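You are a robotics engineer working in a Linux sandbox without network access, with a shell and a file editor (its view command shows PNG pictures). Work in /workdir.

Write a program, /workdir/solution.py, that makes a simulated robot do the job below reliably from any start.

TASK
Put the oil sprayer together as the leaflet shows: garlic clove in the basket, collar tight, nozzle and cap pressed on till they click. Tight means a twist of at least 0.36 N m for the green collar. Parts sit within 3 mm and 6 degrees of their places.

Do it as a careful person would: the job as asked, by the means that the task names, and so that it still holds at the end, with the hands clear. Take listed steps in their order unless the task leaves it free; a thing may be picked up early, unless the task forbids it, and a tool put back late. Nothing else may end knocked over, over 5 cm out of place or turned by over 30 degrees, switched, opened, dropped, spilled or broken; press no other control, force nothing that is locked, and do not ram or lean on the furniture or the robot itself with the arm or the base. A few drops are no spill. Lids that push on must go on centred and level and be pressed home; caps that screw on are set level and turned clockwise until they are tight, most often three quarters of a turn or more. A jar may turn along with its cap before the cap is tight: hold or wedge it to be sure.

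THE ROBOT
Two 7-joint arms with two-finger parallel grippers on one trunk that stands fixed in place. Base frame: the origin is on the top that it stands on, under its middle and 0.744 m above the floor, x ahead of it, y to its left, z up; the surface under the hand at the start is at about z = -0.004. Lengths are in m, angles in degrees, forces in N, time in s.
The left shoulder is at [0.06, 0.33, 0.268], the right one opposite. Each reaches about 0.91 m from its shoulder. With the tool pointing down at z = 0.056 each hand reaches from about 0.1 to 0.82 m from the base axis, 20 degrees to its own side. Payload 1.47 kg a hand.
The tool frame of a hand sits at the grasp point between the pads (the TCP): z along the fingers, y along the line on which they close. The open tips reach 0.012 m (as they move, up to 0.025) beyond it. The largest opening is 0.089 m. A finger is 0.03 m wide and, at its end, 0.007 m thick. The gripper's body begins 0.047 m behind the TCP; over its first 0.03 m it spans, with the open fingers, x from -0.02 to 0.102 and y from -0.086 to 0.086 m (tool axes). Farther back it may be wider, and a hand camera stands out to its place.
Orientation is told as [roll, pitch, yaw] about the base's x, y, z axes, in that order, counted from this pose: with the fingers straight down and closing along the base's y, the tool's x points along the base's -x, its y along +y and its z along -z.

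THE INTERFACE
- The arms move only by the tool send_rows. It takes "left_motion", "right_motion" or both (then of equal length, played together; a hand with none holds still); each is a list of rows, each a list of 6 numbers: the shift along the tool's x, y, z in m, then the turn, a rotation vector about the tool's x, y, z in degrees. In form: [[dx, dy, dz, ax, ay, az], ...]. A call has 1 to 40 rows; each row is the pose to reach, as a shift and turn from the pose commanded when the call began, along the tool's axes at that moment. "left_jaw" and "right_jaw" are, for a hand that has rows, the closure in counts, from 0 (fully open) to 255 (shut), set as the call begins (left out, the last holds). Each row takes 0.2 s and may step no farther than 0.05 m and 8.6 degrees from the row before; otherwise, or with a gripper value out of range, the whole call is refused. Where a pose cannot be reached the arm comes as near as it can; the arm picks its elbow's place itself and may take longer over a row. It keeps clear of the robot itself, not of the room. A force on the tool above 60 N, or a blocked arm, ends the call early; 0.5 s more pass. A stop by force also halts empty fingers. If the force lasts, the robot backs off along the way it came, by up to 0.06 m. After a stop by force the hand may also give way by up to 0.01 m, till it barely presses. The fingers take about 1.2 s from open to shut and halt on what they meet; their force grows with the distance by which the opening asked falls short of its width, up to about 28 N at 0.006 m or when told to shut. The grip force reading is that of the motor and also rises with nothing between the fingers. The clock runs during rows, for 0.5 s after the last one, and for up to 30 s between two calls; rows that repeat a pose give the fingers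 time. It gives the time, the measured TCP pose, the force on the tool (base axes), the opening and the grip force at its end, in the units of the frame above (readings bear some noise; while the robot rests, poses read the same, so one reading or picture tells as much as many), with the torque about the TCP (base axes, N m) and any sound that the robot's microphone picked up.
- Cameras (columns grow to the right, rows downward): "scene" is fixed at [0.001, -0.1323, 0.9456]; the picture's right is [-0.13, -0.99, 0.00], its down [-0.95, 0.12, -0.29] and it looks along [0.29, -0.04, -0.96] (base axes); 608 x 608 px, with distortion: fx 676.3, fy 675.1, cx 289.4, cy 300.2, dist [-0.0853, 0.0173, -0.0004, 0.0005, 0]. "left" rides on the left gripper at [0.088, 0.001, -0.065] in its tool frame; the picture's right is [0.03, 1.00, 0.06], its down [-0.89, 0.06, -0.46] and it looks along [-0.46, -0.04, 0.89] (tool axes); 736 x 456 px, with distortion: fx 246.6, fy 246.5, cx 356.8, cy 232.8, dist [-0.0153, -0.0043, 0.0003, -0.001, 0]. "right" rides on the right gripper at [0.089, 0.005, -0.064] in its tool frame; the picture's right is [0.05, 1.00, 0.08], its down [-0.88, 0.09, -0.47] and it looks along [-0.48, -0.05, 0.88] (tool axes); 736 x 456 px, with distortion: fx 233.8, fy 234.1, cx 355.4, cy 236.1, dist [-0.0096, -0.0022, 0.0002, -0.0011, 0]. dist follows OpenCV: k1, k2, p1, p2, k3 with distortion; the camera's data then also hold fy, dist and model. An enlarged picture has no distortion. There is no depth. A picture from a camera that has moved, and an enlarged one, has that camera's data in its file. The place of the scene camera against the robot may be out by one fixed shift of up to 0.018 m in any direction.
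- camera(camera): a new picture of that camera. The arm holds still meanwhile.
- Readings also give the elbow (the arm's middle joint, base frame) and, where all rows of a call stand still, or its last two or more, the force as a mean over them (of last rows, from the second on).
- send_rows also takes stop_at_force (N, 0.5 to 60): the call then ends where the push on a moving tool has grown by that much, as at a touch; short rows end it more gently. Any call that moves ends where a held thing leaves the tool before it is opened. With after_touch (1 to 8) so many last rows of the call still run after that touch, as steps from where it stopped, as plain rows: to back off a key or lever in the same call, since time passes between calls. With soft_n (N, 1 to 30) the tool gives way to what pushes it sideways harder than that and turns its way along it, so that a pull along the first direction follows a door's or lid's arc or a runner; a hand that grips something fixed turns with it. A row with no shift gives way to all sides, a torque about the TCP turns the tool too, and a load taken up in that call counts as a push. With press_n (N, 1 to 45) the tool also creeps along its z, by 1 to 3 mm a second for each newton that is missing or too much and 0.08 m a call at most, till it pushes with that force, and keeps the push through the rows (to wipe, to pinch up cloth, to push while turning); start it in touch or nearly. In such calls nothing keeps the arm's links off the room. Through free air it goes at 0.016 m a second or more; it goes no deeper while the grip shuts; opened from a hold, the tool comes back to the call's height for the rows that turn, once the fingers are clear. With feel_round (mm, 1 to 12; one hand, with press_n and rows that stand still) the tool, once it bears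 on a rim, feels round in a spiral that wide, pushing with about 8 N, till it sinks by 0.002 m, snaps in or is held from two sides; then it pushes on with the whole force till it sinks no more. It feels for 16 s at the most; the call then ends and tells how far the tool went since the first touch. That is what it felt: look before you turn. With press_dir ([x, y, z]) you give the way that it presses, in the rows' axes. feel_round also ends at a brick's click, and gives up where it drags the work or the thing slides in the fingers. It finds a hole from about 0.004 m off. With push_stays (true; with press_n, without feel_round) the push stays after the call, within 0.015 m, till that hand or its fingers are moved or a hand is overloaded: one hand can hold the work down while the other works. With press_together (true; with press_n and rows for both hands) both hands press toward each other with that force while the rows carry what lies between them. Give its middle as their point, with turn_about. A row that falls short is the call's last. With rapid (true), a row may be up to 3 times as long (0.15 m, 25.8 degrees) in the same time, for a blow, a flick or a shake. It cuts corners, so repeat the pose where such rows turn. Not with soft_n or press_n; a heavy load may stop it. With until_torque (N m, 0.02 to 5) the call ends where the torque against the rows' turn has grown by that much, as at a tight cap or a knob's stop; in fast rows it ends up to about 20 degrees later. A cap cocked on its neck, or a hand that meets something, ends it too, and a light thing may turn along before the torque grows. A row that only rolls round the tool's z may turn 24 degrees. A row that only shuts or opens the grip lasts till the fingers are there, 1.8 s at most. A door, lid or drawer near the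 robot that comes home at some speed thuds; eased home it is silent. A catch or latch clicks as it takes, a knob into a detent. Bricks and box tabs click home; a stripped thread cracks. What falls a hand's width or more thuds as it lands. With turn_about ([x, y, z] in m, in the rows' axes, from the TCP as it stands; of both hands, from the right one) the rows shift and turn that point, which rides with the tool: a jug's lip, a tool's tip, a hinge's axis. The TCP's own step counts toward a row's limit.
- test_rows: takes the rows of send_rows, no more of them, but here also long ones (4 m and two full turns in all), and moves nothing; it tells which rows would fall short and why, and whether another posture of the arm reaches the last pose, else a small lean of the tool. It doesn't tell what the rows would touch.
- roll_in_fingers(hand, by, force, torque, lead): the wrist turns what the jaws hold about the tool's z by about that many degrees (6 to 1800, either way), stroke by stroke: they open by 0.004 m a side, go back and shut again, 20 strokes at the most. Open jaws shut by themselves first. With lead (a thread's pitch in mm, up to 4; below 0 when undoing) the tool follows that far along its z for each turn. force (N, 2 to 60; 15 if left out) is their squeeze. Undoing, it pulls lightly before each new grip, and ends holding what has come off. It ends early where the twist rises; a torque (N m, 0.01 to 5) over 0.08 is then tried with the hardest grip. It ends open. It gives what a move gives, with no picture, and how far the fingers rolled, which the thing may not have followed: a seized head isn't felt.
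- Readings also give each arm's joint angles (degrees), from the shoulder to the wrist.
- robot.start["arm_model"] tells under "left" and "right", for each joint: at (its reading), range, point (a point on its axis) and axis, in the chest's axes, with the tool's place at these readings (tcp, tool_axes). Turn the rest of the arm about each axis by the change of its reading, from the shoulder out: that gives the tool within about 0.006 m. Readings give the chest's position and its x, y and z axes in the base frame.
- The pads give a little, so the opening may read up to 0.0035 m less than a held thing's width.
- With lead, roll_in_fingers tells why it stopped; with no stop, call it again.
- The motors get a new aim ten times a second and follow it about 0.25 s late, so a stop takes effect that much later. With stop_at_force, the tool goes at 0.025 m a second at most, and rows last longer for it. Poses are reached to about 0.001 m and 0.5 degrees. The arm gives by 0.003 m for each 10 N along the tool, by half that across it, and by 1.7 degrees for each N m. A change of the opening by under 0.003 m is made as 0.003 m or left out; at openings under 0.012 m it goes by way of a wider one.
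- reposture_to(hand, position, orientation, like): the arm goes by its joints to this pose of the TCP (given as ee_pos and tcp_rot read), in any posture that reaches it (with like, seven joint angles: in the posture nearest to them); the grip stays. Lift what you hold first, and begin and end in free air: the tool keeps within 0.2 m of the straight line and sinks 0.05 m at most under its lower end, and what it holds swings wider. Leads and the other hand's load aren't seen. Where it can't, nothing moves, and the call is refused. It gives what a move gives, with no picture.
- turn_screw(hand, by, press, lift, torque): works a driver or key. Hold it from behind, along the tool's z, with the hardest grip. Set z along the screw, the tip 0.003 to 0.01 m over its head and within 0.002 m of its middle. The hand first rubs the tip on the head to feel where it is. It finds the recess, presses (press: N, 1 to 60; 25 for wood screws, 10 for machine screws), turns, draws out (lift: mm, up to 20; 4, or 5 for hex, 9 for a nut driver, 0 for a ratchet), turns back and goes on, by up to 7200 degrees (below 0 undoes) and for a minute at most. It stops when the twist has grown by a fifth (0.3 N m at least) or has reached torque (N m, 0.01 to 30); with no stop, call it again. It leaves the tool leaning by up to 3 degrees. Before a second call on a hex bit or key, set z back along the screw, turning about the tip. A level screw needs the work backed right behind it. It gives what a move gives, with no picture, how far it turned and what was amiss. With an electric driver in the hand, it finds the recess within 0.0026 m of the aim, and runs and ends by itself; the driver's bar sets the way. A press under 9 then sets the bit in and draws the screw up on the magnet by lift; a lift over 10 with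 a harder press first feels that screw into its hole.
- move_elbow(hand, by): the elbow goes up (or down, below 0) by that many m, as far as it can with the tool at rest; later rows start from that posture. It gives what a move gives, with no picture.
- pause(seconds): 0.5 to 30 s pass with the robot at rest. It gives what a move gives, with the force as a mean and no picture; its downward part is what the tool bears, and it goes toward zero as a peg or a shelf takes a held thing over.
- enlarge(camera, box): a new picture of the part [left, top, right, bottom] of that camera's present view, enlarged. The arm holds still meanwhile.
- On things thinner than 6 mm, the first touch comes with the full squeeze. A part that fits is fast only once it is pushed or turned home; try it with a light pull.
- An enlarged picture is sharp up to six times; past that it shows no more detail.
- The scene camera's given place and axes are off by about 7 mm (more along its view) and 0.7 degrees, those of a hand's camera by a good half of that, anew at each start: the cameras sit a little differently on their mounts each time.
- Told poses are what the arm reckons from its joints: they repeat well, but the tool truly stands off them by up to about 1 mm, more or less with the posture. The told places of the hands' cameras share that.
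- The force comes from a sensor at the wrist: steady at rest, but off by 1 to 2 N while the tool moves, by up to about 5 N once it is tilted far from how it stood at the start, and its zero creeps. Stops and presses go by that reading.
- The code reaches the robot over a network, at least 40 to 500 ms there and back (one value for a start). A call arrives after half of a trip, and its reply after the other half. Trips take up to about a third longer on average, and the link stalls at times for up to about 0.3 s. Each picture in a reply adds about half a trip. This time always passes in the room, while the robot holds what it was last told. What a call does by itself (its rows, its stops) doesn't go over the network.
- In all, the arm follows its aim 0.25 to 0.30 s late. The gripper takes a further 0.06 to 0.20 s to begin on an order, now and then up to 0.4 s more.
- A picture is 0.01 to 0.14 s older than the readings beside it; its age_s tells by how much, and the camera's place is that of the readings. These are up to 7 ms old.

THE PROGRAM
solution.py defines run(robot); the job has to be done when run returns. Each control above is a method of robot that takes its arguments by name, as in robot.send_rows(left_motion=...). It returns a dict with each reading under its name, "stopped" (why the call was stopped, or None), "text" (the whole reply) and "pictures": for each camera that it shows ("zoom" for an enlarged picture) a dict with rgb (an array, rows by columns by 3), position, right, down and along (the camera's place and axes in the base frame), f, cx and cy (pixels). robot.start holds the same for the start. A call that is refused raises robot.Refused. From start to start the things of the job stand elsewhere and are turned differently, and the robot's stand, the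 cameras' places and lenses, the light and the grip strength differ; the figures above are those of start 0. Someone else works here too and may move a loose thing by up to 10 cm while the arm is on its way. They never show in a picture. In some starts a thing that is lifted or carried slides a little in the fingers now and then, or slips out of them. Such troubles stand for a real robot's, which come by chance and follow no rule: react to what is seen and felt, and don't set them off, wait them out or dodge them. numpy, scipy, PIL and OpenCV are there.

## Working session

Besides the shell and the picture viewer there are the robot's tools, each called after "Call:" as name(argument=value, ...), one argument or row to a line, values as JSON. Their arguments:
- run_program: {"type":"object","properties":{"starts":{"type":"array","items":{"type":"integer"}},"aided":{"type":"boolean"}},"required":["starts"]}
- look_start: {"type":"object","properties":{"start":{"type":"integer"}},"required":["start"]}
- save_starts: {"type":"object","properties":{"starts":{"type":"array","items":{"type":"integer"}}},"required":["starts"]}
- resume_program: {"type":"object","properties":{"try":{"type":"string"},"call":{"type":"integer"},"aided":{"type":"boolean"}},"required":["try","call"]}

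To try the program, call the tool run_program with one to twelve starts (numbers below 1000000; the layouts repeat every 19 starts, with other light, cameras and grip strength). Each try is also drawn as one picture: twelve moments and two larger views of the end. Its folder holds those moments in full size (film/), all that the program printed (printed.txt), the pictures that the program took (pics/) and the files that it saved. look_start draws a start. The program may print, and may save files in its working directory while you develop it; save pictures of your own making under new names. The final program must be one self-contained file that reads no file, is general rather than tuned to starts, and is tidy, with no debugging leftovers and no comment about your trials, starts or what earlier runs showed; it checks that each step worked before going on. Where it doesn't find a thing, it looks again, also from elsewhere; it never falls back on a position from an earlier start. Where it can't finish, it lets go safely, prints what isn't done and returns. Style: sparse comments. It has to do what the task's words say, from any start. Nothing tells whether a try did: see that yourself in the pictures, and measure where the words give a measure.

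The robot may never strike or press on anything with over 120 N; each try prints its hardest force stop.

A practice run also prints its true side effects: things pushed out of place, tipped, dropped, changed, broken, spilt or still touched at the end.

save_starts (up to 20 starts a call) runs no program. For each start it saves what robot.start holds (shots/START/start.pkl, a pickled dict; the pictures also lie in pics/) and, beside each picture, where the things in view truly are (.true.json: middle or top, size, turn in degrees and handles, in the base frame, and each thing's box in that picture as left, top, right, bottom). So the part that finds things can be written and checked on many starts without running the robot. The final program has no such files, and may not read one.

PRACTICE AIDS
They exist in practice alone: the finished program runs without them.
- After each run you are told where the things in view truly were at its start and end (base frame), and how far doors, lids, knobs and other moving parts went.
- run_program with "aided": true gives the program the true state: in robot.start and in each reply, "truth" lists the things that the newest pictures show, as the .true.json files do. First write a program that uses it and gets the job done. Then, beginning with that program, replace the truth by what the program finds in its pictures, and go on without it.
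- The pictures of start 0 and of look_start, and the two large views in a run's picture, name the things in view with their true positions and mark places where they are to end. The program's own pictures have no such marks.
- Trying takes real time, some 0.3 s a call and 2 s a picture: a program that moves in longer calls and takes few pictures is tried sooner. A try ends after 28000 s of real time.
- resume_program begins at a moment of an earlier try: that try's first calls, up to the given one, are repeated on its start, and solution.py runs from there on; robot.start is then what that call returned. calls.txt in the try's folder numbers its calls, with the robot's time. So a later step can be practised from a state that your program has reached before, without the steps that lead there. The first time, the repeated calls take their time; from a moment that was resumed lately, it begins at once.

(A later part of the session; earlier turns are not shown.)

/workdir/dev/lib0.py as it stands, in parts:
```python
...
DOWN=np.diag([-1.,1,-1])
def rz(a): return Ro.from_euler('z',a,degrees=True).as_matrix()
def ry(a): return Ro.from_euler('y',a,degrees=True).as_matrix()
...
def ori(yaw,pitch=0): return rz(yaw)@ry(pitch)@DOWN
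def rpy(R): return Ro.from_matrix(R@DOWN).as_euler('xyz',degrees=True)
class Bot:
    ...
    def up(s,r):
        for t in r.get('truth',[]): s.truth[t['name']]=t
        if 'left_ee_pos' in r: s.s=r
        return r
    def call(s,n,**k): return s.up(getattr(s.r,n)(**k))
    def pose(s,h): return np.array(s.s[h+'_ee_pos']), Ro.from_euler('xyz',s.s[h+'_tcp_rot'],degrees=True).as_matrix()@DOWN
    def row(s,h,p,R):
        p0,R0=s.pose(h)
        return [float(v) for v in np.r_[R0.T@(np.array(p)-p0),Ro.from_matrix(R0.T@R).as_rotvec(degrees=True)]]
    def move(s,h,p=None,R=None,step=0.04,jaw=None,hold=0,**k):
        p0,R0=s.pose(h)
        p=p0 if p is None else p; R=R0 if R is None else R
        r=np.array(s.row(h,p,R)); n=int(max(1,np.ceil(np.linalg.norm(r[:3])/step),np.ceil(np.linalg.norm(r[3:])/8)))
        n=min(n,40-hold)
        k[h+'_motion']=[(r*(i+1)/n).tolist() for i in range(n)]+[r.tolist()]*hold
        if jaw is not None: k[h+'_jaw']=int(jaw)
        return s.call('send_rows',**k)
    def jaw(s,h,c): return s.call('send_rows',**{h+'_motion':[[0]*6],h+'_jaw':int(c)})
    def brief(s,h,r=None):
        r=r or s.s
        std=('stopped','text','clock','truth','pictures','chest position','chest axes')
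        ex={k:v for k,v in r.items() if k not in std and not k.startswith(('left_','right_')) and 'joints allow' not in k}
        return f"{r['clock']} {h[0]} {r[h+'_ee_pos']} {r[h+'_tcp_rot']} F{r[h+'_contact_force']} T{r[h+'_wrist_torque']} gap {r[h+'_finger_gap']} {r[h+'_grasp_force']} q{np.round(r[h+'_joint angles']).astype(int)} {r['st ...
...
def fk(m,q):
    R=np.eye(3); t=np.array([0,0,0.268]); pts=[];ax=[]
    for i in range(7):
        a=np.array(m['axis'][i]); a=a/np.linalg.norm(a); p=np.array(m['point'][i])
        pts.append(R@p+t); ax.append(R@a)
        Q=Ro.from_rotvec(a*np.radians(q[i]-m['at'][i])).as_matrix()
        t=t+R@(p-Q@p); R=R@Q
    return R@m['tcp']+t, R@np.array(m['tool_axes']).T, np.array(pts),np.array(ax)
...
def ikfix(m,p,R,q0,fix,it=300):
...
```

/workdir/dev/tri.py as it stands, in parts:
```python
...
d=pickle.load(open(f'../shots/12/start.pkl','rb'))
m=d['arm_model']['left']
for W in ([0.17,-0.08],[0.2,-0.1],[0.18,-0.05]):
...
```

View /tmp/m.png

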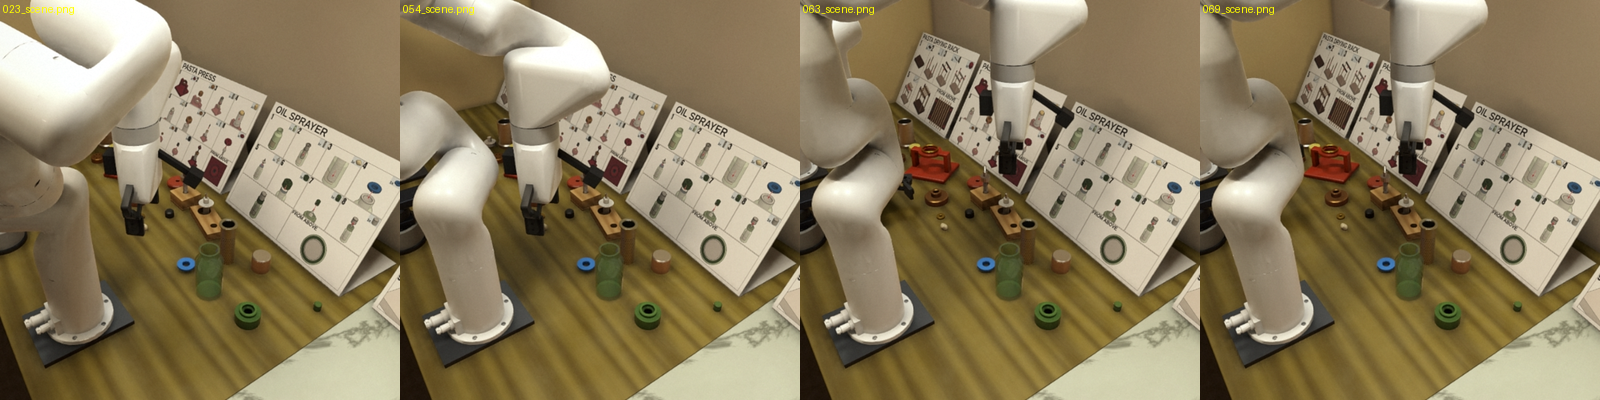

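```bash
cd /workdir; cat >> dev/lib0.py <<'EOF'
import warnings; warnings.simplefilter('ignore')
BASE=np.array([0.06,-0.33])
def tip(g): return 0.012+np.sqrt(0.055**2-(0.035465-(0.0889-g)/2)**2)-0.042039
def wrap(a): return (a+180)%360-180
def cnt(g): return int(np.clip(255*(1-g/0.0889),0,255))
def hd(h): return ori(h+180)
def pol(p): d=np.array(p[:2])-BASE; return np.degrees(np.arctan2(d[1],d[0])),np.hypot(*d)
class Bot2(Bot):
    flip=None
    def log(s,t,h='right'): print(t,s.brief(h))
    def rep(s,h,p,R,q): return s.call('reposture_to',hand=h,position=list(map(float,p)),orientation=rpy(R).tolist(),like=list(map(float,q)))
    def like(s,p,h,flip):
        az,r=pol(p); m=s.r.start['arm_model']['right']
        if flip: return ikfix(m,p,hd(h),[az+70,-25,-55,140,160,-55,wrap(az-h-160)],4)[0]
        return ikfix(m,p,hd(h),[az,-30,0,150,0,60,wrap(az-h)],2)[0]
    def goto(s,p,h,flip):
        if flip!=s.flip:
            P=[0.35,-0.33,0.29]
            if s.flip is not None: s.travel(P,-90)
            s.rep('right',P,hd(-90),s.like(P,-90,flip)); s.flip=flip
        s.travel(p,h)
    def travel(s,p,h,jaw=None):
        p0,R0=s.pose('right'); h0=np.degrees(np.arctan2(R0[1,0],R0[0,0]))
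        a0,r0=pol(p0); a1,r1=pol(p); c=-160 if s.flip else 0
        f0,f1=wrap(h0-a0-c),wrap(h-a1-c)
        dh=a1+f1-a0-f0
        n=int(max(1,np.ceil(abs(dh)/8),np.ceil(np.linalg.norm([np.radians(a1-a0)*max(r0,r1),r1-r0,p[2]-p0[2]])/0.04)))
        pts=[(np.r_[BASE+(r0+(r1-r0)*t)*rz(a0+(a1-a0)*t)[:2,0],p0[2]+(p[2]-p0[2])*t],hd(h0+dh*t)) for t in np.arange(1,n+1)/n]
        for i in range(0,n,21):
            s.call('send_rows',right_motion=[s.row('right',*x) for x in pts[i:i+21]])
    def T(s,n): return [t for k,t in s.truth.items() if k.endswith(n)][0]
    def tr(s,*ns): print('   ',*[(n,s.T(n)['centre'],s.T(n)['yaw'],s.T(n)['tilt'],s.T(n)['foot_top_z']) for n in ns])
    G=dict(bottle=(.042,.104,.118),basket=(.040,.099,.107),clove=(.016,.002,.014),seal=(.041,.004,.011),pump=(.015,.045,.071),collar=(.052,.008,.032),nozzle=(.016,.004,.017),cap=(.042,.014,.039))
    def setup(s):
        t=s.T('bottle'); s.z0=t['foot_top_z'][0]; s.k=t['size'][2]/0.118
        s.flip=abs(s.s['right_joint angles'][4])>100
    def pick(s,n,h,flip=None):
        w,th,H=np.array(s.G[n])*s.k
        c=np.array(s.T(n)['centre'])
        s.goto([c[0],c[1],0.2],h,pol(c)[1]<0.23 if flip is None else flip)
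        s.jaw('right',cnt(w+0.018))
        t=s.T(n); c=np.array(t['centre']); z=max(t['foot_top_z'][0],s.z0)+th+tip(w)
        s.move('right',[c[0],c[1],z+0.035],hd(h))
        s.move('right',[c[0],c[1],z],hd(h),stop_at_force=5)
        s.jaw('right',255); s.log(n+' grip'); s.tr(n)
        s.drop=th+tip(w); s.w=w
        s.move('right',[c[0],c[1],max(0.2,s.z0+0.14+s.drop)]); s.log('lift')
    def over(s,n,zb,h,off=(0,0)):
        W=np.array(s.T('bottle')['centre'])
        s.travel([W[0],W[1],max(s.pose('right')[0][2],s.z0+zb*s.k+s.drop+0.02)],h)
        d=s.pose('right')[0][:2]-s.T(n)['centre'][:2]
        s.move('right',np.r_[W[:2]+d+off,s.z0+zb*s.k+s.drop+0.004],hd(h)); s.log('over'); s.tr(n,'bottle')
    def down(s,n,zb,f=5):
        p,R=s.pose('right'); z=s.z0+zb*s.k+s.drop
        s.move('right',[p[0],p[1],z-0.003],R,step=0.004,stop_at_force=f); s.log('down (%.4f)'%z); s.tr(n,'bottle')
    def let(s,n):
        s.jaw('right',cnt(s.w+0.016)); s.log('open'); p,R=s.pose('right'); s.move('right',[p[0],p[1],0.23]); s.tr(n,'bottle')
EOF
cat > solution.py <<'EOF'
import sys; sys.path.insert(0,'/workdir/dev')
from lib0 import *
def run(robot):
    b=Bot2(robot); b.setup(); b.flip=None
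    b.move('left',[0.33,0.2,0.33])
    b.pick('bottle',-45)
    W=[0.2,-0.1]
    b.travel(W+[0.27],-45); b.move('right',W+[b.z0+b.drop+0.01]); b.down('bottle',0); b.let('bottle')
    b.pick('basket',-100); b.over('basket',.118,-45); b.down('basket',.019); b.let('basket')
    b.pick('clove',-90); b.over('clove',.121,-45); b.down('clove',.119,3); b.let('clove')
    b.pick('seal',-90); b.over('seal',.121,-45); b.down('seal',.117); b.let('seal')
    b.pick('pump',-110); b.over('pump',.126,-45); b.down('pump',.086); b.let('pump')
    b.pick('collar',-90,True); b.over('collar',.157,-90); b.down('collar',.108)
    m=robot.start['arm_model']['left']
    R=rz(-95)@ry(-90)@DOWN@rz(180); c=np.array(b.T('bottle')['centre']); c[2]=b.z0+0.07
    P=c-0.055*R[:,2]+[0,0,0.06]
    q,e=ikfix(m,P,R,[102,43,-36,157,164,110,-161],2); print(q,e)
    b.rep('left',P,R,q); b.log('left','left')
    b.move('left',c-0.055*R[:,2],R); b.log('left','left')
    b.move('left',c-0.008*R[:,2],R,stop_at_force=6); b.log('left','left')
    b.jaw('left',255); b.log('left','left'); b.log('r'); b.tr('collar','bottle')
    for a in (30,60,90,120,150,-30,-60,-90,-120,-150):
        print(a,b.call('test_rows',right_motion=[[0,0,0,0,0,a]])['text'])
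    b.call('camera',camera='left')
    print(' '*3000)
EOF
```

```text
(no output)
```

Call:
run_program(
  starts=[15],
  aided=true,
)

```text
start 15: the program ran to its end; ended at 132 s after 83 calls; force stops 1, the hardest at 62 N; side effects: spray collar is still touched; picture: runs/007_start15/film.png
truly, at the start (base frame, m): garlic oil bottle middle [0.301, -0.407, 0.047], turned 88.0 degrees; infuser basket middle [0.388, -0.354, 0.042], turned -158.0 degrees; peeled garlic clove middle [0.294, -0.151, -0.002], turned 90.0 degrees; blue seal middle [0.304, -0.321, -0.004], turned -66.0 degrees; white pump middle [0.444, -0.199, 0.029], turned 173.0 degrees; green collar middle [0.317, -0.507, 0.006], turned 33.0 degrees; green nozzle middle [0.443, -0.566, -0.001], turned -146.0 degrees; steel cap middle [0.431, -0.415, 0.01], turned 84.0 degrees; threaded spindle middle [0.44, -0.114, 0.05], turned 89.0 degrees; pasta press leaflet middle [0.628, 0.059, 0.117], turned -91.0 degrees; oil sprayer leaflet middle [0.604, -0.379, 0.117], turned -94.0 degrees; red hand grip middle [0.469, -0.03, -0.002], turned -45.0 degrees; spindle holder middle [0.44, -0.114, 0.007], turned -91.0 degrees; pasta press stand middle [0.399, 0.11, 0.03], turned -54.0 degrees; bronze press head middle [0.339, -0.032, 0.006], turned 96.0 degrees; black thumb nut middle [0.373, -0.142, 0.0], turned 77.0 degrees
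truly, at the end (base frame, m): garlic oil bottle middle [0.251, -0.423, 0.018], turned 143.0 degrees; infuser basket middle [0.37, -0.486, 0.008], turned -130.0 degrees; blue seal middle [0.304, -0.457, -0.004], turned 153.0 degrees; white pump middle [0.125, -0.396, 0.007], turned -11.0 degrees; green collar middle [0.254, -0.423, 0.105], turned 76.0 degrees; green nozzle middle [0.443, -0.566, -0.001], turned -146.0 degrees; steel cap middle [0.431, -0.415, 0.01], turned 84.0 degrees; pump holder middle [0.432, -0.226, 0.001], turned -105.0 degrees; oil sprayer leaflet middle [0.604, -0.379, 0.117], turned -94.0 degrees; spindle holder middle [0.44, -0.114, 0.007], turned -91.0 degrees; bronze press head middle [0.339, -0.032, 0.006], turned 96.0 degrees
```

```bash
cd /workdir; sed 's/ *$//' runs/007*/printed.txt
```

```text
bottle grip 11.9 r [0.3009, -0.407, 0.1137] [-0.1, -0.1, 135.0] F[0.4, 0.1, 0.5] T[-0.09, 0.09, 0.01] gap 0.0396 28.0 q[  1 -37 -22 168 -17  49  40]
    ('bottle', [0.301, -0.407, 0.047], 88.0, 0, [-0.009, 0.103])
lift 13.8 r [0.3007, -0.4065, 0.2532] [-0.1, 0.0, 134.9] F[0.0, 0.2, 0.5] T[-0.03, 0.02, 0.01] gap 0.0076 1.7 q[  3 -48 -16 150 -12  77  40] stopped in row 4 (right hand): the held thing left the tool; the commanded pose is now the measured one {'heard': 'thud', 'stopped in row 4 (right hand)': 'the held thing left the tool; the commanded pose is now the measured one'}
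down (0.1136) 19.3 r [0.2002, -0.1017, 0.1107] [-0.1, 0.0, 134.9] F[0.6, 0.2, -0.1] T[-0.03, 0.09, 0.01] gap 0.0 17.2 q[ 27 -36  35 165  27  49  84]
    ('bottle', [0.251, -0.421, 0.019], 142.0, 90, [-0.016, 0.053]) ('bottle', [0.251, -0.421, 0.019], 142.0, 90, [-0.016, 0.053])
open 20.9 r [0.2005, -0.1012, 0.1107] [-0.1, -0.1, 134.9] F[0.1, 0.3, 0.0] T[-0.06, 0.02, 0.01] gap 0.056 0.1 q[ 27 -36  35 165  27  49  84]
    ('bottle', [0.251, -0.421, 0.019], 142.0, 90, [-0.016, 0.053]) ('bottle', [0.251, -0.421, 0.019], 142.0, 90, [-0.016, 0.053])
basket grip 30.7 r [0.388, -0.3535, 0.1088] [-0.3, 0.3, 80.1] F[0.3, 0.0, 0.5] T[-0.03, 0.05, 0.0] gap 0.0388 26.9 q[-13 -16   9 155   4  41  93]
    ('basket', [0.388, -0.354, 0.042], -158.0, 0, [-0.009, 0.092])
lift 32.1 r [0.3875, -0.354, 0.2486] [-0.2, 0.3, 80.1] F[0.3, -0.3, -0.3] T[0.03, 0.05, 0.0] gap 0.0388 26.9 q[-13 -29   8 140   4  68  92]
over 35.0 r [0.2503, -0.4214, 0.2253] [0.3, -0.3, 134.8] F[0.2, 0.4, 0.1] T[-0.06, 0.04, 0.01] gap 0.0388 26.9 q[ -7 -58 -14 159 -12  79  33]
    ('basket', [0.25, -0.422, 0.157], -103.0, 1, [0.107, 0.208]) ('bottle', [0.251, -0.421, 0.019], 142.0, 90, [-0.016, 0.053])
down (0.1270) 39.3 r [0.251, -0.4212, 0.1632] [0.3, -0.3, 134.8] F[0.1, -0.4, 0.4] T[0.02, -0.02, 0.01] gap 0.0388 27.3 q[ -8 -56 -17 168 -16  68  33] stopped in row 18 (right hand): the force on the tool changed by as much as was asked; the commanded pose now lies on the row's line, as far along as the tool got {'stopped in row 18 (right hand)': "the force on the tool changed by as much as was asked; the commanded pose now lies on the row's line, as far along as the tool got"}
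    ('basket', [0.252, -0.422, 0.096], -103.0, 0, [0.045, 0.146]) ('bottle', [0.254, -0.423, 0.018], 142.0, 90, [-0.014, 0.05])
open 40.5 r [0.251, -0.4212, 0.1632] [0.3, -0.3, 134.8] F[-0.1, -0.3, -0.4] T[0.03, -0.02, 0.02] gap 0.0544 0.1 q[ -8 -56 -17 168 -16  68  33]
    ('basket', [0.252, -0.422, 0.096], -103.0, 0, [0.045, 0.146]) ('bottle', [0.254, -0.423, 0.018], 142.0, 90, [-0.014, 0.05])
clove grip 52.3 r [0.2942, -0.1508, 0.0178] [0.0, 0.0, 90.2] F[-0.4, 0.0, 0.3] T[-0.02, -0.06, 0.01] gap 0.0152 27.5 q[ -8  -5  48 164  11  19 120]
    ('clove', [0.294, -0.151, -0.002], 90.0, 0, [-0.009, 0.004])
lift 53.9 r [0.2927, -0.1512, 0.2001] [0.0, 0.0, 90.2] F[-0.2, 0.0, 0.1] T[-0.01, -0.04, 0.0] gap 0.0152 27.5 q[  2 -40  32 151  22  66 108]
over 57.8 r [0.2648, -0.4287, 0.1715] [-0.4, 1.0, 134.6] F[0.3, 0.0, 1.4] T[-0.02, 0.04, 0.01] gap 0.0152 28.1 q[-11 -53 -15 166 -13  65  31] stopped in row 2 (right hand): the force on the tool passed its limit at 62 N (the readings are from after the stop); the commanded pose is now the measured one {'stops so far': '1, the hardest at 62 N', 'stopped in row 2 (right hand)': 'the force on the tool passed its limit at 62 N (the readings are from after the stop); the commanded pose is now the measured one'}
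    ('clove', [0.266, -0.429, 0.152], 135.0, 1, [0.145, 0.159]) ('bottle', [0.254, -0.423, 0.018], 142.0, 90, [-0.014, 0.05])
down (0.1308) 58.8 r [0.2653, -0.4289, 0.1715] [-0.4, 1.1, 134.6] F[-0.3, 0.0, 1.1] T[-0.01, -0.03, -0.01] gap 0.0152 27.6 q[-11 -53 -15 166 -13  65  31] stopped in row 2 (right hand): the force on the tool changed by as much as was asked; the commanded pose now lies on the row's line, as far along as the tool got {'stops so far': '1, the hardest at 62 N', 'stopped in row 2 (right hand)': "the force on the tool changed by as much as was asked; the commanded pose now lies on the row's line, as far along as the tool got"}
    ('clove', [0.267, -0.43, 0.152], 135.0, 1, [0.145, 0.159]) ('bottle', [0.254, -0.423, 0.018], 142.0, 90, [-0.014, 0.05])
open 60.1 r [0.2645, -0.4282, 0.1716] [-0.4, 1.1, 134.6] F[0.0, 0.2, 0.1] T[-0.05, -0.01, 0.01] gap 0.0308 0.1 q[-11 -53 -15 166 -13  65  31]  {'stops so far': '1, the hardest at 62 N'}
    ('clove', [0.332, -0.483, 0.003], 56.0, 110, [-0.012, 0.018]) ('bottle', [0.254, -0.423, 0.018], 142.0, 90, [-0.014, 0.05])
seal grip 69.3 r [0.3043, -0.3215, 0.0187] [-0.1, 0.2, 90.0] F[0.2, 0.2, 0.3] T[-0.05, 0.01, 0.01] gap 0.0376 28.1 q[-13 -13  19 174  13  19  84]  {'stops so far': '1, the hardest at 62 N'}
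    ('seal', [0.304, -0.321, -0.001], -66.0, 0, [-0.007, 0.005])
lift 71.0 r [0.3033, -0.3211, 0.1998] [-0.1, 0.2, 90.0] F[0.2, -0.2, -0.2] T[0.02, 0.02, 0.01] gap 0.0376 28.4 q[-11 -48  12 159   9  68  84]  {'stops so far': '1, the hardest at 62 N'}
over 74.1 r [0.2542, -0.4234, 0.1378] [-0.2, 0.3, 134.9] F[-0.4, 0.5, -0.3] T[-0.09, -0.08, 0.01] gap 0.0376 28.1 q[-13 -53 -15 172 -13  60  30]  {'stops so far': '1, the hardest at 62 N'}
    ('seal', [0.254, -0.423, 0.119], -22.0, 0, [0.113, 0.125]) ('bottle', [0.254, -0.423, 0.018], 142.0, 90, [-0.014, 0.05])
down (0.1298) 75.3 r [0.2551, -0.4239, 0.1268] [-0.2, 0.3, 134.9] F[0.0, 0.3, -0.2] T[-0.06, -0.02, -0.01] gap 0.0372 28.3 q[-13 -51 -15 173 -14  57  30]  {'stops so far': '1, the hardest at 62 N'}
    ('seal', [0.255, -0.424, 0.107], -22.0, 0, [0.101, 0.113]) ('bottle', [0.254, -0.423, 0.018], 142.0, 90, [-0.014, 0.05])
open 76.6 r [0.255, -0.4239, 0.1265] [-0.2, 0.3, 134.9] F[0.0, 0.2, -0.1] T[-0.06, 0.0, -0.01] gap 0.0548 0.1 q[-13 -51 -15 173 -14  57  30]  {'stops so far': '1, the hardest at 62 N'}
    ('seal', [0.304, -0.457, -0.004], 153.0, 180, [-0.009, 0.002]) ('bottle', [0.254, -0.423, 0.018], 142.0, 90, [-0.014, 0.05])
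pump grip 86.5 r [0.4434, -0.1985, 0.0643] [-0.1, -0.2, 69.7] F[0.1, -0.3, -0.3] T[0.03, 0.0, 0.0] gap 0.014 28.0 q[ -9   5  28 142  -4  33 132]  {'stops so far': '1, the hardest at 62 N'}
    ('pump', [0.444, -0.199, 0.03], 173.0, 2, [-0.005, 0.064])
lift 87.9 r [0.4435, -0.1987, 0.1994] [0.0, -0.1, 69.7] F[0.0, 0.2, -0.4] T[-0.05, 0.0, 0.0] gap 0.014 27.8 q[ -9 -12  26 133   6  58 124]  {'stops so far': '1, the hardest at 62 N'}
over 91.5 r [0.2533, -0.4229, 0.1826] [0.1, -0.1, 134.9] F[0.0, -0.2, -0.1] T[0.03, 0.0, 0.0] gap 0.014 27.9 q[-13 -56 -12 166 -10  70  29]  {'stops so far': '1, the hardest at 62 N'}
    ('pump', [0.254, -0.423, 0.148], -122.0, 2, [0.114, 0.182]) ('bottle', [0.254, -0.423, 0.018], 142.0, 90, [-0.014, 0.05])
down (0.1403) 94.6 r [0.2531, -0.4223, 0.1371] [0.1, -0.1, 134.9] F[0.4, 0.2, 0.2] T[-0.03, 0.06, 0.01] gap 0.014 27.8 q[-14 -52 -13 172 -12  60  29]  {'stops so far': '1, the hardest at 62 N'}
    ('pump', [0.254, -0.422, 0.103], -122.0, 1, [0.069, 0.137]) ('bottle', [0.254, -0.423, 0.018], 142.0, 90, [-0.014, 0.05])
open 95.8 r [0.2531, -0.4223, 0.1371] [0.1, -0.1, 134.9] F[0.3, 0.2, 0.2] T[-0.03, 0.05, 0.01] gap 0.03 0.1 q[-14 -52 -13 172 -12  60  29]  {'stops so far': '1, the hardest at 62 N'}
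    ('pump', [0.125, -0.396, 0.007], -11.0, 74, [-0.027, 0.041]) ('bottle', [0.254, -0.423, 0.018], 142.0, 90, [-0.014, 0.05])
collar grip 113.2 r [0.3811, -0.573, 0.0215] [-0.2, 0.0, 90.0] F[-0.1, 0.3, 0.5] T[-0.03, -0.01, 0.0] gap 0.0488 27.4 q[ 101  -49 -119  114  124  -53  -78]  {'stops so far': '1, the hardest at 62 N'}
    ('collar', [0.382, -0.572, 0.006], 76.0, 0, [-0.009, 0.021])
lift 114.9 r [0.3815, -0.5708, 0.2002] [-0.2, 0.0, 90.0] F[-0.2, 0.3, -0.5] T[-0.05, -0.03, 0.0] gap 0.0488 27.2 q[  90  -39 -100  103  140  -73  -90]  {'stops so far': '1, the hardest at 62 N'}
over 117.6 r [0.2531, -0.4243, 0.1744] [0.0, -0.2, 90.0] F[0.1, -0.3, -0.2] T[0.02, 0.01, 0.02] gap 0.0488 26.9 q[ 47 -34 -52 145 150 -61 -74]  {'stops so far': '1, the hardest at 62 N'}
    ('collar', [0.254, -0.423, 0.159], 76.0, 0, [0.143, 0.174]) ('bottle', [0.254, -0.423, 0.018], 142.0, 90, [-0.014, 0.05])
down (0.1238) 121.0 r [0.2533, -0.4241, 0.1208] [0.0, -0.2, 90.1] F[-0.2, -0.1, 0.2] T[0.0, -0.04, 0.02] gap 0.0488 27.7 q[ 51 -28 -60 150 148 -50 -74]  {'stops so far': '1, the hardest at 62 N'}
    ('collar', [0.254, -0.423, 0.105], 76.0, 0, [0.09, 0.121]) ('bottle', [0.254, -0.423, 0.018], 142.0, 90, [-0.014, 0.05])
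[  97.9718   51.8178  -36.      105.3006  160.3241   72.2953 -144.5977] 9.317887605696948e-08
left 125.0 l [0.2591, -0.3683, 0.1209] [-114.0, 89.8, -29.0] F[0.0, 1.2, -0.1] T[0.02, -0.07, -0.02] gap 0.0888 0.1 q[  95   51  -33  105  159   72 -147]  {'stops so far': '1, the hardest at 62 N'}
left 126.0 l [0.2586, -0.3683, 0.0617] [101.0, 89.9, -174.0] F[-0.2, 1.1, -0.2] T[-0.02, -0.06, 0.01] gap 0.0888 0.0 q[  92   58  -30  101  162   75 -149]  {'stops so far': '1, the hardest at 62 N'}
left 128.5 l [0.2548, -0.4146, 0.0601] [60.0, 89.8, 145.0] F[-0.1, 1.3, -0.1] T[0.03, -0.06, -0.01] gap 0.0888 0.2 q[  92   64  -29   89  164   68 -147]  {'stops so far': '1, the hardest at 62 N'}
left 130.6 l [0.2541, -0.415, 0.0604] [64.0, 89.8, 149.0] F[-0.3, 1.3, -0.2] T[-0.02, -0.06, 0.02] gap 0.0 23.1 q[  92   64  -29   89  164   68 -147]  {'stops so far': '1, the hardest at 62 N'}
r 130.6 r [0.2533, -0.4241, 0.121] [0.0, -0.2, 90.1] F[0.0, -0.1, 0.2] T[0.01, -0.02, 0.02] gap 0.0488 26.8 q[ 51 -28 -60 150 148 -50 -74]  {'stops so far': '1, the hardest at 62 N'}
    ('collar', [0.254, -0.423, 0.105], 76.0, 0, [0.09, 0.121]) ('bottle', [0.251, -0.423, 0.018], 143.0, 90, [-0.014, 0.05])
30 every row is in reach
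60 every row is in reach
90 every row is in reach
120 every row is in reach
150 every row is in reach
-30 every row is in reach
-60 every row is in reach
-90 every row is in reach
-120 every row is in reach
-150 every row is in reach
```

```bash
cd /workdir; cat >> dev/lib0.py <<'EOF'
def brief(s,h,r=None):
    r=r or s.s
    std=('stopped','text','clock','truth','pictures','chest position','chest axes','stops so far')
    ex={k[:60]:str(v)[:200] for k,v in r.items() if k not in std and not k.startswith(('left_','right_','stopped in')) and 'joints allow' not in k}
    f=lambda v,m=1,d=1:' '.join(f'{x*m:.{d}f}' for x in v)
    st=(r['stopped'] or '').split('; the commanded')[0].replace('the force on the tool changed by as much as was asked','touch').replace('stopped in ','')
    return f"{r['clock']} {h[0]} [{f(r[h+'_ee_pos'],1000)}] [{f(r[h+'_tcp_rot'])}] F[{f(r[h+'_contact_force'])}] T[{f(r[h+'_wrist_torque'],1,2)}] g{r[h+'_finger_gap']*1000:.1f} {st} {ex or ''}"
Bot.brief=brief
def call(s,n,**k):
    r=s.up(getattr(s.r,n)(**k))
    if 'left the tool' in (r['stopped'] or '') or 'passed its limit' in (r['stopped'] or ''): print(s.brief('right')); raise StopIteration
    return r
Bot2.call=call
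EOF
python3 - <<'EOF'
s=open('solution.py').read()
s=s.replace("b.pick('bottle',-45)\n    W=[0.2,-0.1]","b.pick('bottle',-45)\n    W=[0.19,-0.07]").replace("b.pick('seal',-90)","b.pick('seal',-60)")
open('solution.py','w').write(s)
EOF
```

```text
(no output)
```

Call:
run_program(
  starts=[12],
  aided=true,
)

```text
start 12: the program crashed; ended at 157 s after 73 calls; force stops 0; side effects: spray collar is still touched; picture: runs/008_start12/film.png
truly, at the start (base frame, m): garlic oil bottle middle [0.365, -0.325, 0.06], turned 61.0 degrees; infuser basket middle [0.253, -0.125, 0.054], turned -166.0 degrees; peeled garlic clove middle [0.265, -0.494, 0.006], turned -15.0 degrees; blue seal middle [0.245, -0.31, 0.004], turned -122.0 degrees; white pump middle [0.392, -0.418, 0.036], turned -84.0 degrees; green collar middle [0.45, -0.458, 0.015], turned -97.0 degrees; green nozzle middle [0.288, -0.452, 0.007], turned 94.0 degrees; steel cap middle [0.437, -0.291, 0.019], turned 123.0 degrees; threaded spindle middle [0.407, -0.04, 0.051], turned 111.0 degrees; spindle holder middle [0.407, -0.04, 0.013], turned -69.0 degrees; red hand grip middle [0.376, 0.044, 0.005], turned -99.0 degrees; black thumb nut middle [0.311, -0.076, 0.007], turned 100.0 degrees; bronze washer middle [0.308, -0.026, 0.001], turned -139.0 degrees; bronze press head middle [0.286, 0.034, 0.012], turned 85.0 degrees; pasta press leaflet middle [0.549, 0.139, 0.132], turned -85.0 degrees; pump holder middle [0.362, -0.19, 0.01], turned -71.0 degrees
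truly, at the end (base frame, m): garlic oil bottle middle [0.191, -0.069, 0.06], turned 58.0 degrees; infuser basket middle [0.19, -0.068, 0.069], turned -121.0 degrees; peeled garlic clove middle [0.189, -0.065, 0.028], turned 80.0 degrees; blue seal middle [0.191, -0.068, 0.124], turned -113.0 degrees; white pump middle [0.19, -0.068, 0.125], turned -12.0 degrees; green collar middle [0.191, -0.069, 0.137], turned -98.0 degrees; green nozzle middle [0.288, -0.452, 0.007], turned 94.0 degrees; steel cap middle [0.437, -0.291, 0.019], turned 123.0 degrees; black thumb nut middle [0.311, -0.076, 0.007], turned 100.0 degrees; bronze washer middle [0.308, -0.026, 0.001], turned -139.0 degrees; bronze press head middle [0.286, 0.034, 0.012], turned 85.0 degrees; threaded spindle middle [0.407, -0.04, 0.051], turned 111.0 degrees; pump holder middle [0.362, -0.19, 0.01], turned -71.0 degrees; spindle holder middle [0.407, -0.04, 0.013], turned -69.0 degrees; red hand grip middle [0.376, 0.044, 0.005], turned -99.0 degrees; pasta press stand middle [0.333, 0.168, 0.041], turned -63.0 degrees
3 0.3 135.2] F[0.1 0.1 0.1] T[0.01 0.02 0.00] g15.3  
    ('pump', [0.191, -0.069, 0.169], -12.0, 0, [0.132, 0.206]) ('bottle', [0.191, -0.069, 0.06], 58.0, 0, [-0.001, 0.121])
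down (0.1605) 125.1 r [190.1 -67.6 161.3] [-0.3 0.3 135.1] F[0.1 0.2 0.9] T[-0.01 0.02 0.00] g15.3 row 13 (right hand): touch 
    ('pump', [0.191, -0.068, 0.125], -12.0, 0, [0.088, 0.162]) ('bottle', [0.191, -0.069, 0.06], 58.0, 0, [-0.001, 0.121])
open 126.6 r [190.0 -67.7 161.2] [-0.3 0.3 135.1] F[0.1 0.2 0.3] T[-0.02 0.02 0.00] g31.3  
    ('pump', [0.19, -0.068, 0.125], -12.0, 0, [0.088, 0.162]) ('bottle', [0.191, -0.069, 0.06], 58.0, 0, [-0.001, 0.121])
collar grip 145.5 r [450.4 -457.6 29.2] [-0.2 -0.3 90.3] F[0.0 0.3 0.2] T[-0.04 0.01 0.01] g53.7  
    ('collar', [0.45, -0.458, 0.016], -98.0, 0, [-0.001, 0.032])
lift 148.1 r [449.9 -457.8 199.4] [-0.2 -0.3 90.3] F[0.1 0.2 -0.1] T[-0.02 0.03 0.00] g53.7  
over 153.0 r [190.3 -67.4 197.1] [-0.1 -0.2 90.1] F[0.3 0.3 0.0] T[-0.03 0.04 0.00] g53.7  
    ('collar', [0.19, -0.068, 0.184], -98.0, 0, [0.167, 0.2]) ('bottle', [0.191, -0.069, 0.06], 58.0, 0, [-0.001, 0.121])
down (0.1418) 156.7 r [190.6 -68.1 150.2] [-0.1 -0.1 90.1] F[0.0 -0.5 1.2] T[-0.03 0.00 0.00] g53.7 row 14 (right hand): touch 
    ('collar', [0.191, -0.069, 0.137], -98.0, 0, [0.12, 0.153]) ('bottle', [0.191, -0.069, 0.06], 58.0, 0, [-0.001, 0.121])
[  70.6621   12.6917  -36.      169.7901  120.5332   96.459  -176.3437] 2.4002255122017608e-08
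Traceback (most recent call last):
  File "solution.py", line 18, in run
    b.rep('left',P,R,q); b.log('left','left')
    ~~~~~^^^^^^^^^^^^^^
  File "/workdir/dev/lib0.py", line 90, in rep
    def rep(s,h,p,R,q): return s.call('reposture_to',hand=h,position=list(map(float,p)),orientation=rpy(R).tolist(),like=list(map(float,q)))
                               ~~~~~~^^^^^^^^^^^^^^^^^^^^^^^^^^^^^^^^^^^^^^^^^^^^^^^^^^^^^^^^^^^^^^^^^^^^^^^^^^^^^^^^^^^^^^^^^^^^^^^^^^^^^^^
  File "/workdir/dev/lib0.py", line 146, in call
    r=s.up(getattr(s.r,n)(**k))
           ~~~~~~~~~~~~~~^^^^^
Refused: it found no way there; nothing moved
```

```bash
cd /workdir; sed 's/ *$//' runs/008*/printed.txt; tail -n 18 runs/008*/calls.txt | head -8 | cut -c1-100
```

```text
bottle grip 13.8 r [365.1 -324.8 130.7] [0.0 0.1 135.0] F[-0.1 0.0 0.3] T[-0.07 -0.01 0.01] g43.2
    ('bottle', [0.365, -0.325, 0.06], 61.0, 0, [-0.001, 0.121])
lift 15.6 r [364.6 -325.9 270.8] [0.0 0.0 135.1] F[0.1 0.2 -2.7] T[-0.03 0.02 0.01] g42.8
down (0.1308) 21.7 r [190.2 -69.5 131.1] [-0.3 -0.1 135.0] F[0.0 0.0 -2.5] T[-0.01 0.02 0.00] g42.8 row 4 (right hand): touch
    ('bottle', [0.19, -0.069, 0.06], 58.0, 0, [-0.001, 0.121]) ('bottle', [0.19, -0.069, 0.06], 58.0, 0, [-0.001, 0.121])
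open 23.2 r [190.2 -69.4 131.2] [-0.3 -0.1 135.0] F[0.0 0.1 -0.2] T[-0.01 0.02 0.01] g59.5
    ('bottle', [0.191, -0.069, 0.06], 58.0, 0, [-0.001, 0.121]) ('bottle', [0.191, -0.069, 0.06], 58.0, 0, [-0.001, 0.121])
basket grip 33.5 r [253.5 -124.9 127.2] [-0.3 -0.4 79.8] F[-0.1 0.1 0.2] T[-0.04 -0.02 0.00] g42.5
    ('basket', [0.253, -0.125, 0.054], -166.0, 0, [-0.001, 0.11])
lift 35.1 r [253.4 -125.2 265.7] [0.0 -0.4 79.9] F[0.0 0.3 -0.3] T[-0.05 0.00 0.01] g42.5
over 38.4 r [191.5 -68.6 253.9] [0.0 0.1 134.9] F[-0.1 0.1 -0.2] T[-0.03 -0.01 0.00] g41.1
    ('basket', [0.191, -0.069, 0.181], -120.0, 1, [0.125, 0.237]) ('bottle', [0.191, -0.069, 0.06], 58.0, 0, [-0.001, 0.121])
down (0.1457) 45.1 r [191.0 -68.1 145.0] [0.1 0.1 134.9] F[0.0 -0.3 0.6] T[-0.04 0.02 0.01] g41.1 row 28 (right hand): touch
    ('basket', [0.191, -0.069, 0.072], -120.0, 1, [0.016, 0.128]) ('bottle', [0.191, -0.069, 0.06], 58.0, 0, [-0.001, 0.121])
open 46.7 r [191.0 -68.2 145.0] [0.1 0.1 134.9] F[0.0 0.2 0.1] T[-0.03 0.01 0.00] g58.5
    ('basket', [0.191, -0.069, 0.069], -120.0, 0, [0.013, 0.124]) ('bottle', [0.191, -0.069, 0.06], 58.0, 0, [-0.001, 0.121])
clove grip 58.6 r [265.7 -493.9 26.5] [-0.2 0.0 89.9] F[-0.1 0.1 0.5] T[-0.02 -0.01 -0.01] g25.2
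    ('clove', [0.266, -0.494, 0.006], -15.0, 0, [-0.001, 0.013])
lift 60.5 r [264.8 -493.3 200.4] [-0.2 0.0 89.9] F[0.1 0.0 0.0] T[-0.02 0.02 0.00] g25.2
over 66.2 r [191.6 -69.1 156.2] [0.1 0.1 135.0] F[-0.1 0.1 0.0] T[-0.02 0.00 0.00] g25.2
    ('clove', [0.192, -0.069, 0.136], 30.0, 1, [0.128, 0.143]) ('bottle', [0.191, -0.069, 0.06], 58.0, 0, [-0.001, 0.121])
down (0.1501) 67.9 r [192.1 -68.7 149.7] [0.1 0.0 134.9] F[0.0 0.2 0.4] T[-0.03 -0.01 0.01] g25.2 row 3 (right hand): touch
    ('clove', [0.192, -0.069, 0.129], 30.0, 1, [0.122, 0.137]) ('bottle', [0.191, -0.069, 0.06], 58.0, 0, [-0.001, 0.121])
open 70.4 r [190.9 -68.1 149.6] [0.1 0.0 135.0] F[-0.1 0.2 0.2] T[-0.03 0.00 0.01] g32.6
    ('clove', [0.19, -0.064, 0.028], 79.0, 68, [0.011, 0.044]) ('bottle', [0.191, -0.069, 0.06], 58.0, 0, [-0.001, 0.121])
seal grip 88.5 r [245.3 -309.4 26.5] [0.0 0.2 120.3] F[-0.2 0.0 0.2] T[0.00 -0.02 0.01] g42.5
    ('seal', [0.245, -0.31, 0.005], -123.0, 0, [-0.001, 0.01])
lift 90.5 r [244.9 -310.6 200.1] [-0.2 0.0 120.2] F[0.0 0.4 0.0] T[-0.06 0.00 0.00] g42.5
over 94.2 r [191.4 -69.0 156.8] [0.5 -0.2 135.3] F[-0.2 0.4 0.0] T[-0.06 -0.01 0.00] g42.2
    ('seal', [0.191, -0.069, 0.135], -113.0, 1, [0.129, 0.141]) ('bottle', [0.191, -0.069, 0.06], 58.0, 0, [-0.001, 0.121])
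down (0.1487) 95.6 r [191.3 -68.4 146.0] [0.4 -0.2 135.4] F[0.0 -0.2 2.7] T[0.01 -0.02 0.01] g42.2
    ('seal', [0.191, -0.068, 0.124], -113.0, 1, [0.118, 0.13]) ('bottle', [0.191, -0.069, 0.06], 58.0, 0, [-0.001, 0.121])
open 97.1 r [191.5 -68.7 146.1] [0.4 -0.2 135.3] F[-0.1 0.2 0.3] T[-0.03 -0.02 0.00] g58.5
    ('seal', [0.192, -0.07, 0.124], -113.0, 0, [0.118, 0.13]) ('bottle', [0.191, -0.069, 0.06], 58.0, 0, [-0.001, 0.121])
pump grip 114.7 r [392.1 -418.0 70.5] [-0.1 0.0 70.1] F[0.0 0.2 0.4] T[-0.02 0.02 0.01] g15.6
    ('pump', [0.392, -0.418, 0.036], -84.0, 0, [-0.001, 0.072])
lift 116.4 r [392.0 -418.2 211.5] [-0.1 0.0 70.2] F[0.3 0.1 -0.3] T[-0.01 0.04 0.01] g15.6
over 121.4 r [190.4 -68.3 205.5] [-0.3 0.3 135.2] F[0.1 0.1 0.1] T[0.01 0.02 0.00] g15.3
    ('pump', [0.191, -0.069, 0.169], -12.0, 0, [0.132, 0.206]) ('bottle', [0.191, -0.069, 0.06], 58.0, 0, [-0.001, 0.121])
down (0.1605) 125.1 r [190.1 -67.6 161.3] [-0.3 0.3 135.1] F[0.1 0.2 0.9] T[-0.01 0.02 0.00] g15.3 row 13 (right hand): touch
    ('pump', [0.191, -0.068, 0.125], -12.0, 0, [0.088, 0.162]) ('bottle', [0.191, -0.069, 0.06], 58.0, 0, [-0.001, 0.121])
open 126.6 r [190.0 -67.7 161.2] [-0.3 0.3 135.1] F[0.1 0.2 0.3] T[-0.02 0.02 0.00] g31.3
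    ('pump', [0.19, -0.068, 0.125], -12.0, 0, [0.088, 0.162]) ('bottle', [0.191, -0.069, 0.06], 58.0, 0, [-0.001, 0.121])
collar grip 145.5 r [450.4 -457.6 29.2] [-0.2 -0.3 90.3] F[0.0 0.3 0.2] T[-0.04 0.01 0.01] g53.7
    ('collar', [0.45, -0.458, 0.016], -98.0, 0, [-0.001, 0.032])
lift 148.1 r [449.9 -457.8 199.4] [-0.2 -0.3 90.3] F[0.1 0.2 -0.1] T[-0.02 0.03 0.00] g53.7
over 153.0 r [190.3 -67.4 197.1] [-0.1 -0.2 90.1] F[0.3 0.3 0.0] T[-0.03 0.04 0.00] g53.7
    ('collar', [0.19, -0.068, 0.184], -98.0, 0, [0.167, 0.2]) ('bottle', [0.191, -0.069, 0.06], 58.0, 0, [-0.001, 0.121])
down (0.1418) 156.7 r [190.6 -68.1 150.2] [-0.1 -0.1 90.1] F[0.0 -0.5 1.2] T[-0.03 0.00 0.00] g53.7 row 14 (right hand): touch
    ('collar', [0.191, -0.069, 0.137], -98.0, 0, [0.12, 0.153]) ('bottle', [0.191, -0.069, 0.06], 58.0, 0, [-0.001, 0.121])
[  70.6621   12.6917  -36.      169.7901  120.5332   96.459  -176.3437] 2.4002255122017608e-08
Traceback (most recent call last):
  File "solution.py", line 18, in run
    b.rep('left',P,R,q); b.log('left','left')
    ~~~~~^^^^^^^^^^^^^^
  File "/workdir/dev/lib0.py", line 90, in rep
    def rep(s,h,p,R,q): return s.call('reposture_to',hand=h,position=list(map(float,p)),orientation=rpy(R).tolist(),like=list(map(float,q)))
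                               ~~~~~~^^^^^^^^^^^^^^^^^^^^^^^^^^^^^^^^^^^^^^^^^^^^^^^^^^^^^^^^^^^^^^^^^^^^^^^^^^^^^^^^^^^^^^^^^^^^^^^^^^^^^^^
  File "/workdir/dev/lib0.py", line 146, in call
    r=s.up(getattr(s.r,n)(**k))
           ~~~~~~~~~~~~~~^^^^^
Refused: it found no way there; nothing moved
55 114.7 s send_rows
56 116.4 s send_rows
57 120.4 s send_rows
58 121.4 s send_rows
59 125.1 s send_rows
60 126.6 s send_rows
61 127.8 s send_rows
62 130.4 s send_rows
```

```bash
cd /workdir/dev; python3 -c "
from lib0 import *
d=pickle.load(open(f'../shots/12/start.pkl','rb'))
m=d['arm_model']['left']
for W in ([0.19,-0.07],[0.17,-0.12],[0.17,-0.17],[0.25,-0.12]):
  for az in (-90,-100):
    R=rz(az)@ry(-90)@DOWN@rz(180)
    for j7 in (-160,):
      o=''
      for z in (0.065,0.2):
        q,e=ikfix(m,np.r_[W,z]-0.008*R[:,2],R,[102,43,-36,157,164,110,j7],6)
        o+=f'{q.round().astype(int)} {e:.3f} {fk(m,q)[2][3].round(2)} '
      print(W,az,o)
"; tail -n 4 ../runs/008*/calls.txt
cat > ../solution.py <<'EOF'
import sys; sys.path.insert(0,'/workdir/dev')
from lib0 import *
def run(robot):
  try:
    b=Bot2(robot); b.setup()
    print(robot.start.keys())
    m=pickle.load(open(f'/workdir/shots/12/start.pkl','rb'))['arm_model']['left']
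    R=rz(-97)@ry(-90)@DOWN@rz(180); c=np.array(b.T('bottle')['centre']); c[2]=b.z0+0.068
    P=c-0.05*R[:,2]+[0.06,0,0.07]
    q,e=ikfix(m,P,R,[102,43,-36,157,164,110,-160],6); print(q,e)
    b.rep('left',P,R,q); b.log('left','left')
    b.move('left',c-0.055*R[:,2]+[0,0,0.02],R); b.log('left','left')
    b.move('left',c-0.008*R[:,2],R,stop_at_force=6); b.log('left','left'); print(b.s['left_joint angles'])
    b.jaw('left',255); b.log('left','left'); b.log('r'); b.tr('collar','bottle')
    for a in (60,90,120,150,-60,-90,-120,-150):
        print(a,b.call('test_rows',right_motion=[[0,0,0.008,0,0,a]])['text'][:150])
    b.call('camera',camera='left'); b.call('camera',camera='right')
    b.call('enlarge',camera='scene',box=[100,150,300,350])
  finally: print(' '*3000)
EOF
```

```text
[0.19, -0.07] -90 [ 105   45  -39  164  165  117 -160] 0.000 [0.03 0.09 0.45] [-163   16 -141  172  144   79 -160] 0.000 [0.01 0.31 0.56] 
[0.19, -0.07] -100 [ 103   51  -46  159  150  124 -160] 0.000 [0.04 0.08 0.43] [-173    9 -142  167  124   83 -160] 0.000 [0.05 0.3  0.56] 
[0.17, -0.12] -90 [ 110   41  -35  159  172  107 -160] 0.000 [0.01 0.11 0.46] [-177   14 -116  166  156   76 -160] 0.000 [0.01 0.29 0.56] 
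[0.17, -0.12] -100 [ 105   45  -41  155  155  113 -160] 0.000 [0.03 0.09 0.45] [ 167    8 -110  162  136   80 -160] 0.000 [0.05 0.28 0.56] 
[0.17, -0.17] -90 [ 109   41  -33  150  173   99 -160] 0.000 [0.01 0.11 0.46] [ 156   14  -85  157  161   74 -160] 0.000 [0.01 0.25 0.55] 
[0.17, -0.17] -100 [ 103   43  -36  147  156  104 -160] 0.000 [0.04 0.1  0.45] [ 125    8  -63  153  141   77 -160] 0.000 [0.06 0.25 0.55] 
[0.25, -0.12] -90 [  94   44  -39  151  156  108 -160] 0.000 [0.08 0.1  0.45] [ 135    8  -85  158  139   78 -160] 0.000 [0.07 0.26 0.56] 
[0.25, -0.12] -100 [  90   47  -42  146  141  113 -160] 0.000 [0.1  0.09 0.44] [  46    5   -3  152  121   78 -160] 0.000 [0.12 0.28 0.56] 
69 148.1 s send_rows
70 152.0 s send_rows
71 153.0 s send_rows
72 156.7 s send_rows
```

Call:
resume_program(
  try="008_start12",
  call=72,
  aided=true,
)

```text
start 12: the program ran to its end; ended at 171 s after 15 calls; force stops 0; side effects: spray bottle is still touched; spray collar is still touched; picture: runs/009_start12/film.png
truly, at the start (base frame, m): garlic oil bottle middle [0.365, -0.325, 0.06], turned 61.0 degrees; infuser basket middle [0.253, -0.125, 0.054], turned -166.0 degrees; peeled garlic clove middle [0.265, -0.494, 0.006], turned -15.0 degrees; blue seal middle [0.245, -0.31, 0.004], turned -122.0 degrees; white pump middle [0.392, -0.418, 0.036], turned -84.0 degrees; green collar middle [0.45, -0.458, 0.015], turned -97.0 degrees; green nozzle middle [0.288, -0.452, 0.007], turned 94.0 degrees; steel cap middle [0.437, -0.291, 0.019], turned 123.0 degrees; threaded spindle middle [0.407, -0.04, 0.051], turned 111.0 degrees; spindle holder middle [0.407, -0.04, 0.013], turned -69.0 degrees; red hand grip middle [0.376, 0.044,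 0.005], turned -99.0 degrees; black thumb nut middle [0.311, -0.076, 0.007], turned 100.0 degrees; bronze washer middle [0.308, -0.026, 0.001], turned -139.0 degrees; bronze press head middle [0.286, 0.034, 0.012], turned 85.0 degrees; pasta press leaflet middle [0.549, 0.139, 0.132], turned -85.0 degrees; pump holder middle [0.362, -0.19, 0.01], turned -71.0 degrees
truly, at the end (base frame, m): garlic oil bottle middle [0.191, -0.068, 0.06], turned 58.0 degrees; infuser basket middle [0.19, -0.068, 0.069], turned -121.0 degrees; white pump middle [0.19, -0.067, 0.125], turned -12.0 degrees; green collar middle [0.191, -0.068, 0.137], turned -98.0 degrees; green nozzle middle [0.288, -0.452, 0.007], turned 94.0 degrees; steel cap middle [0.437, -0.291, 0.019], turned 123.0 degrees; bronze press head middle [0.286, 0.034, 0.012], turned 85.0 degrees; bronze washer middle [0.308, -0.026, 0.001], turned -139.0 degrees; black thumb nut middle [0.311, -0.076, 0.007], turned 100.0 degrees; red hand grip middle [0.376, 0.044, 0.005], turned -99.0 degrees; threaded spindle middle [0.407, -0.04, 0.051], turned 111.0 degrees; spindle holder middle [0.407, -0.04, 0.013], turned -69.0 degrees; pump holder middle [0.362, -0.19, 0.01], turned -71.0 degrees; pasta press stand middle [0.333, 0.168, 0.041], turned -63.0 degrees; pasta press leaflet middle [0.549, 0.139, 0.132], turned -85.0 degrees
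```

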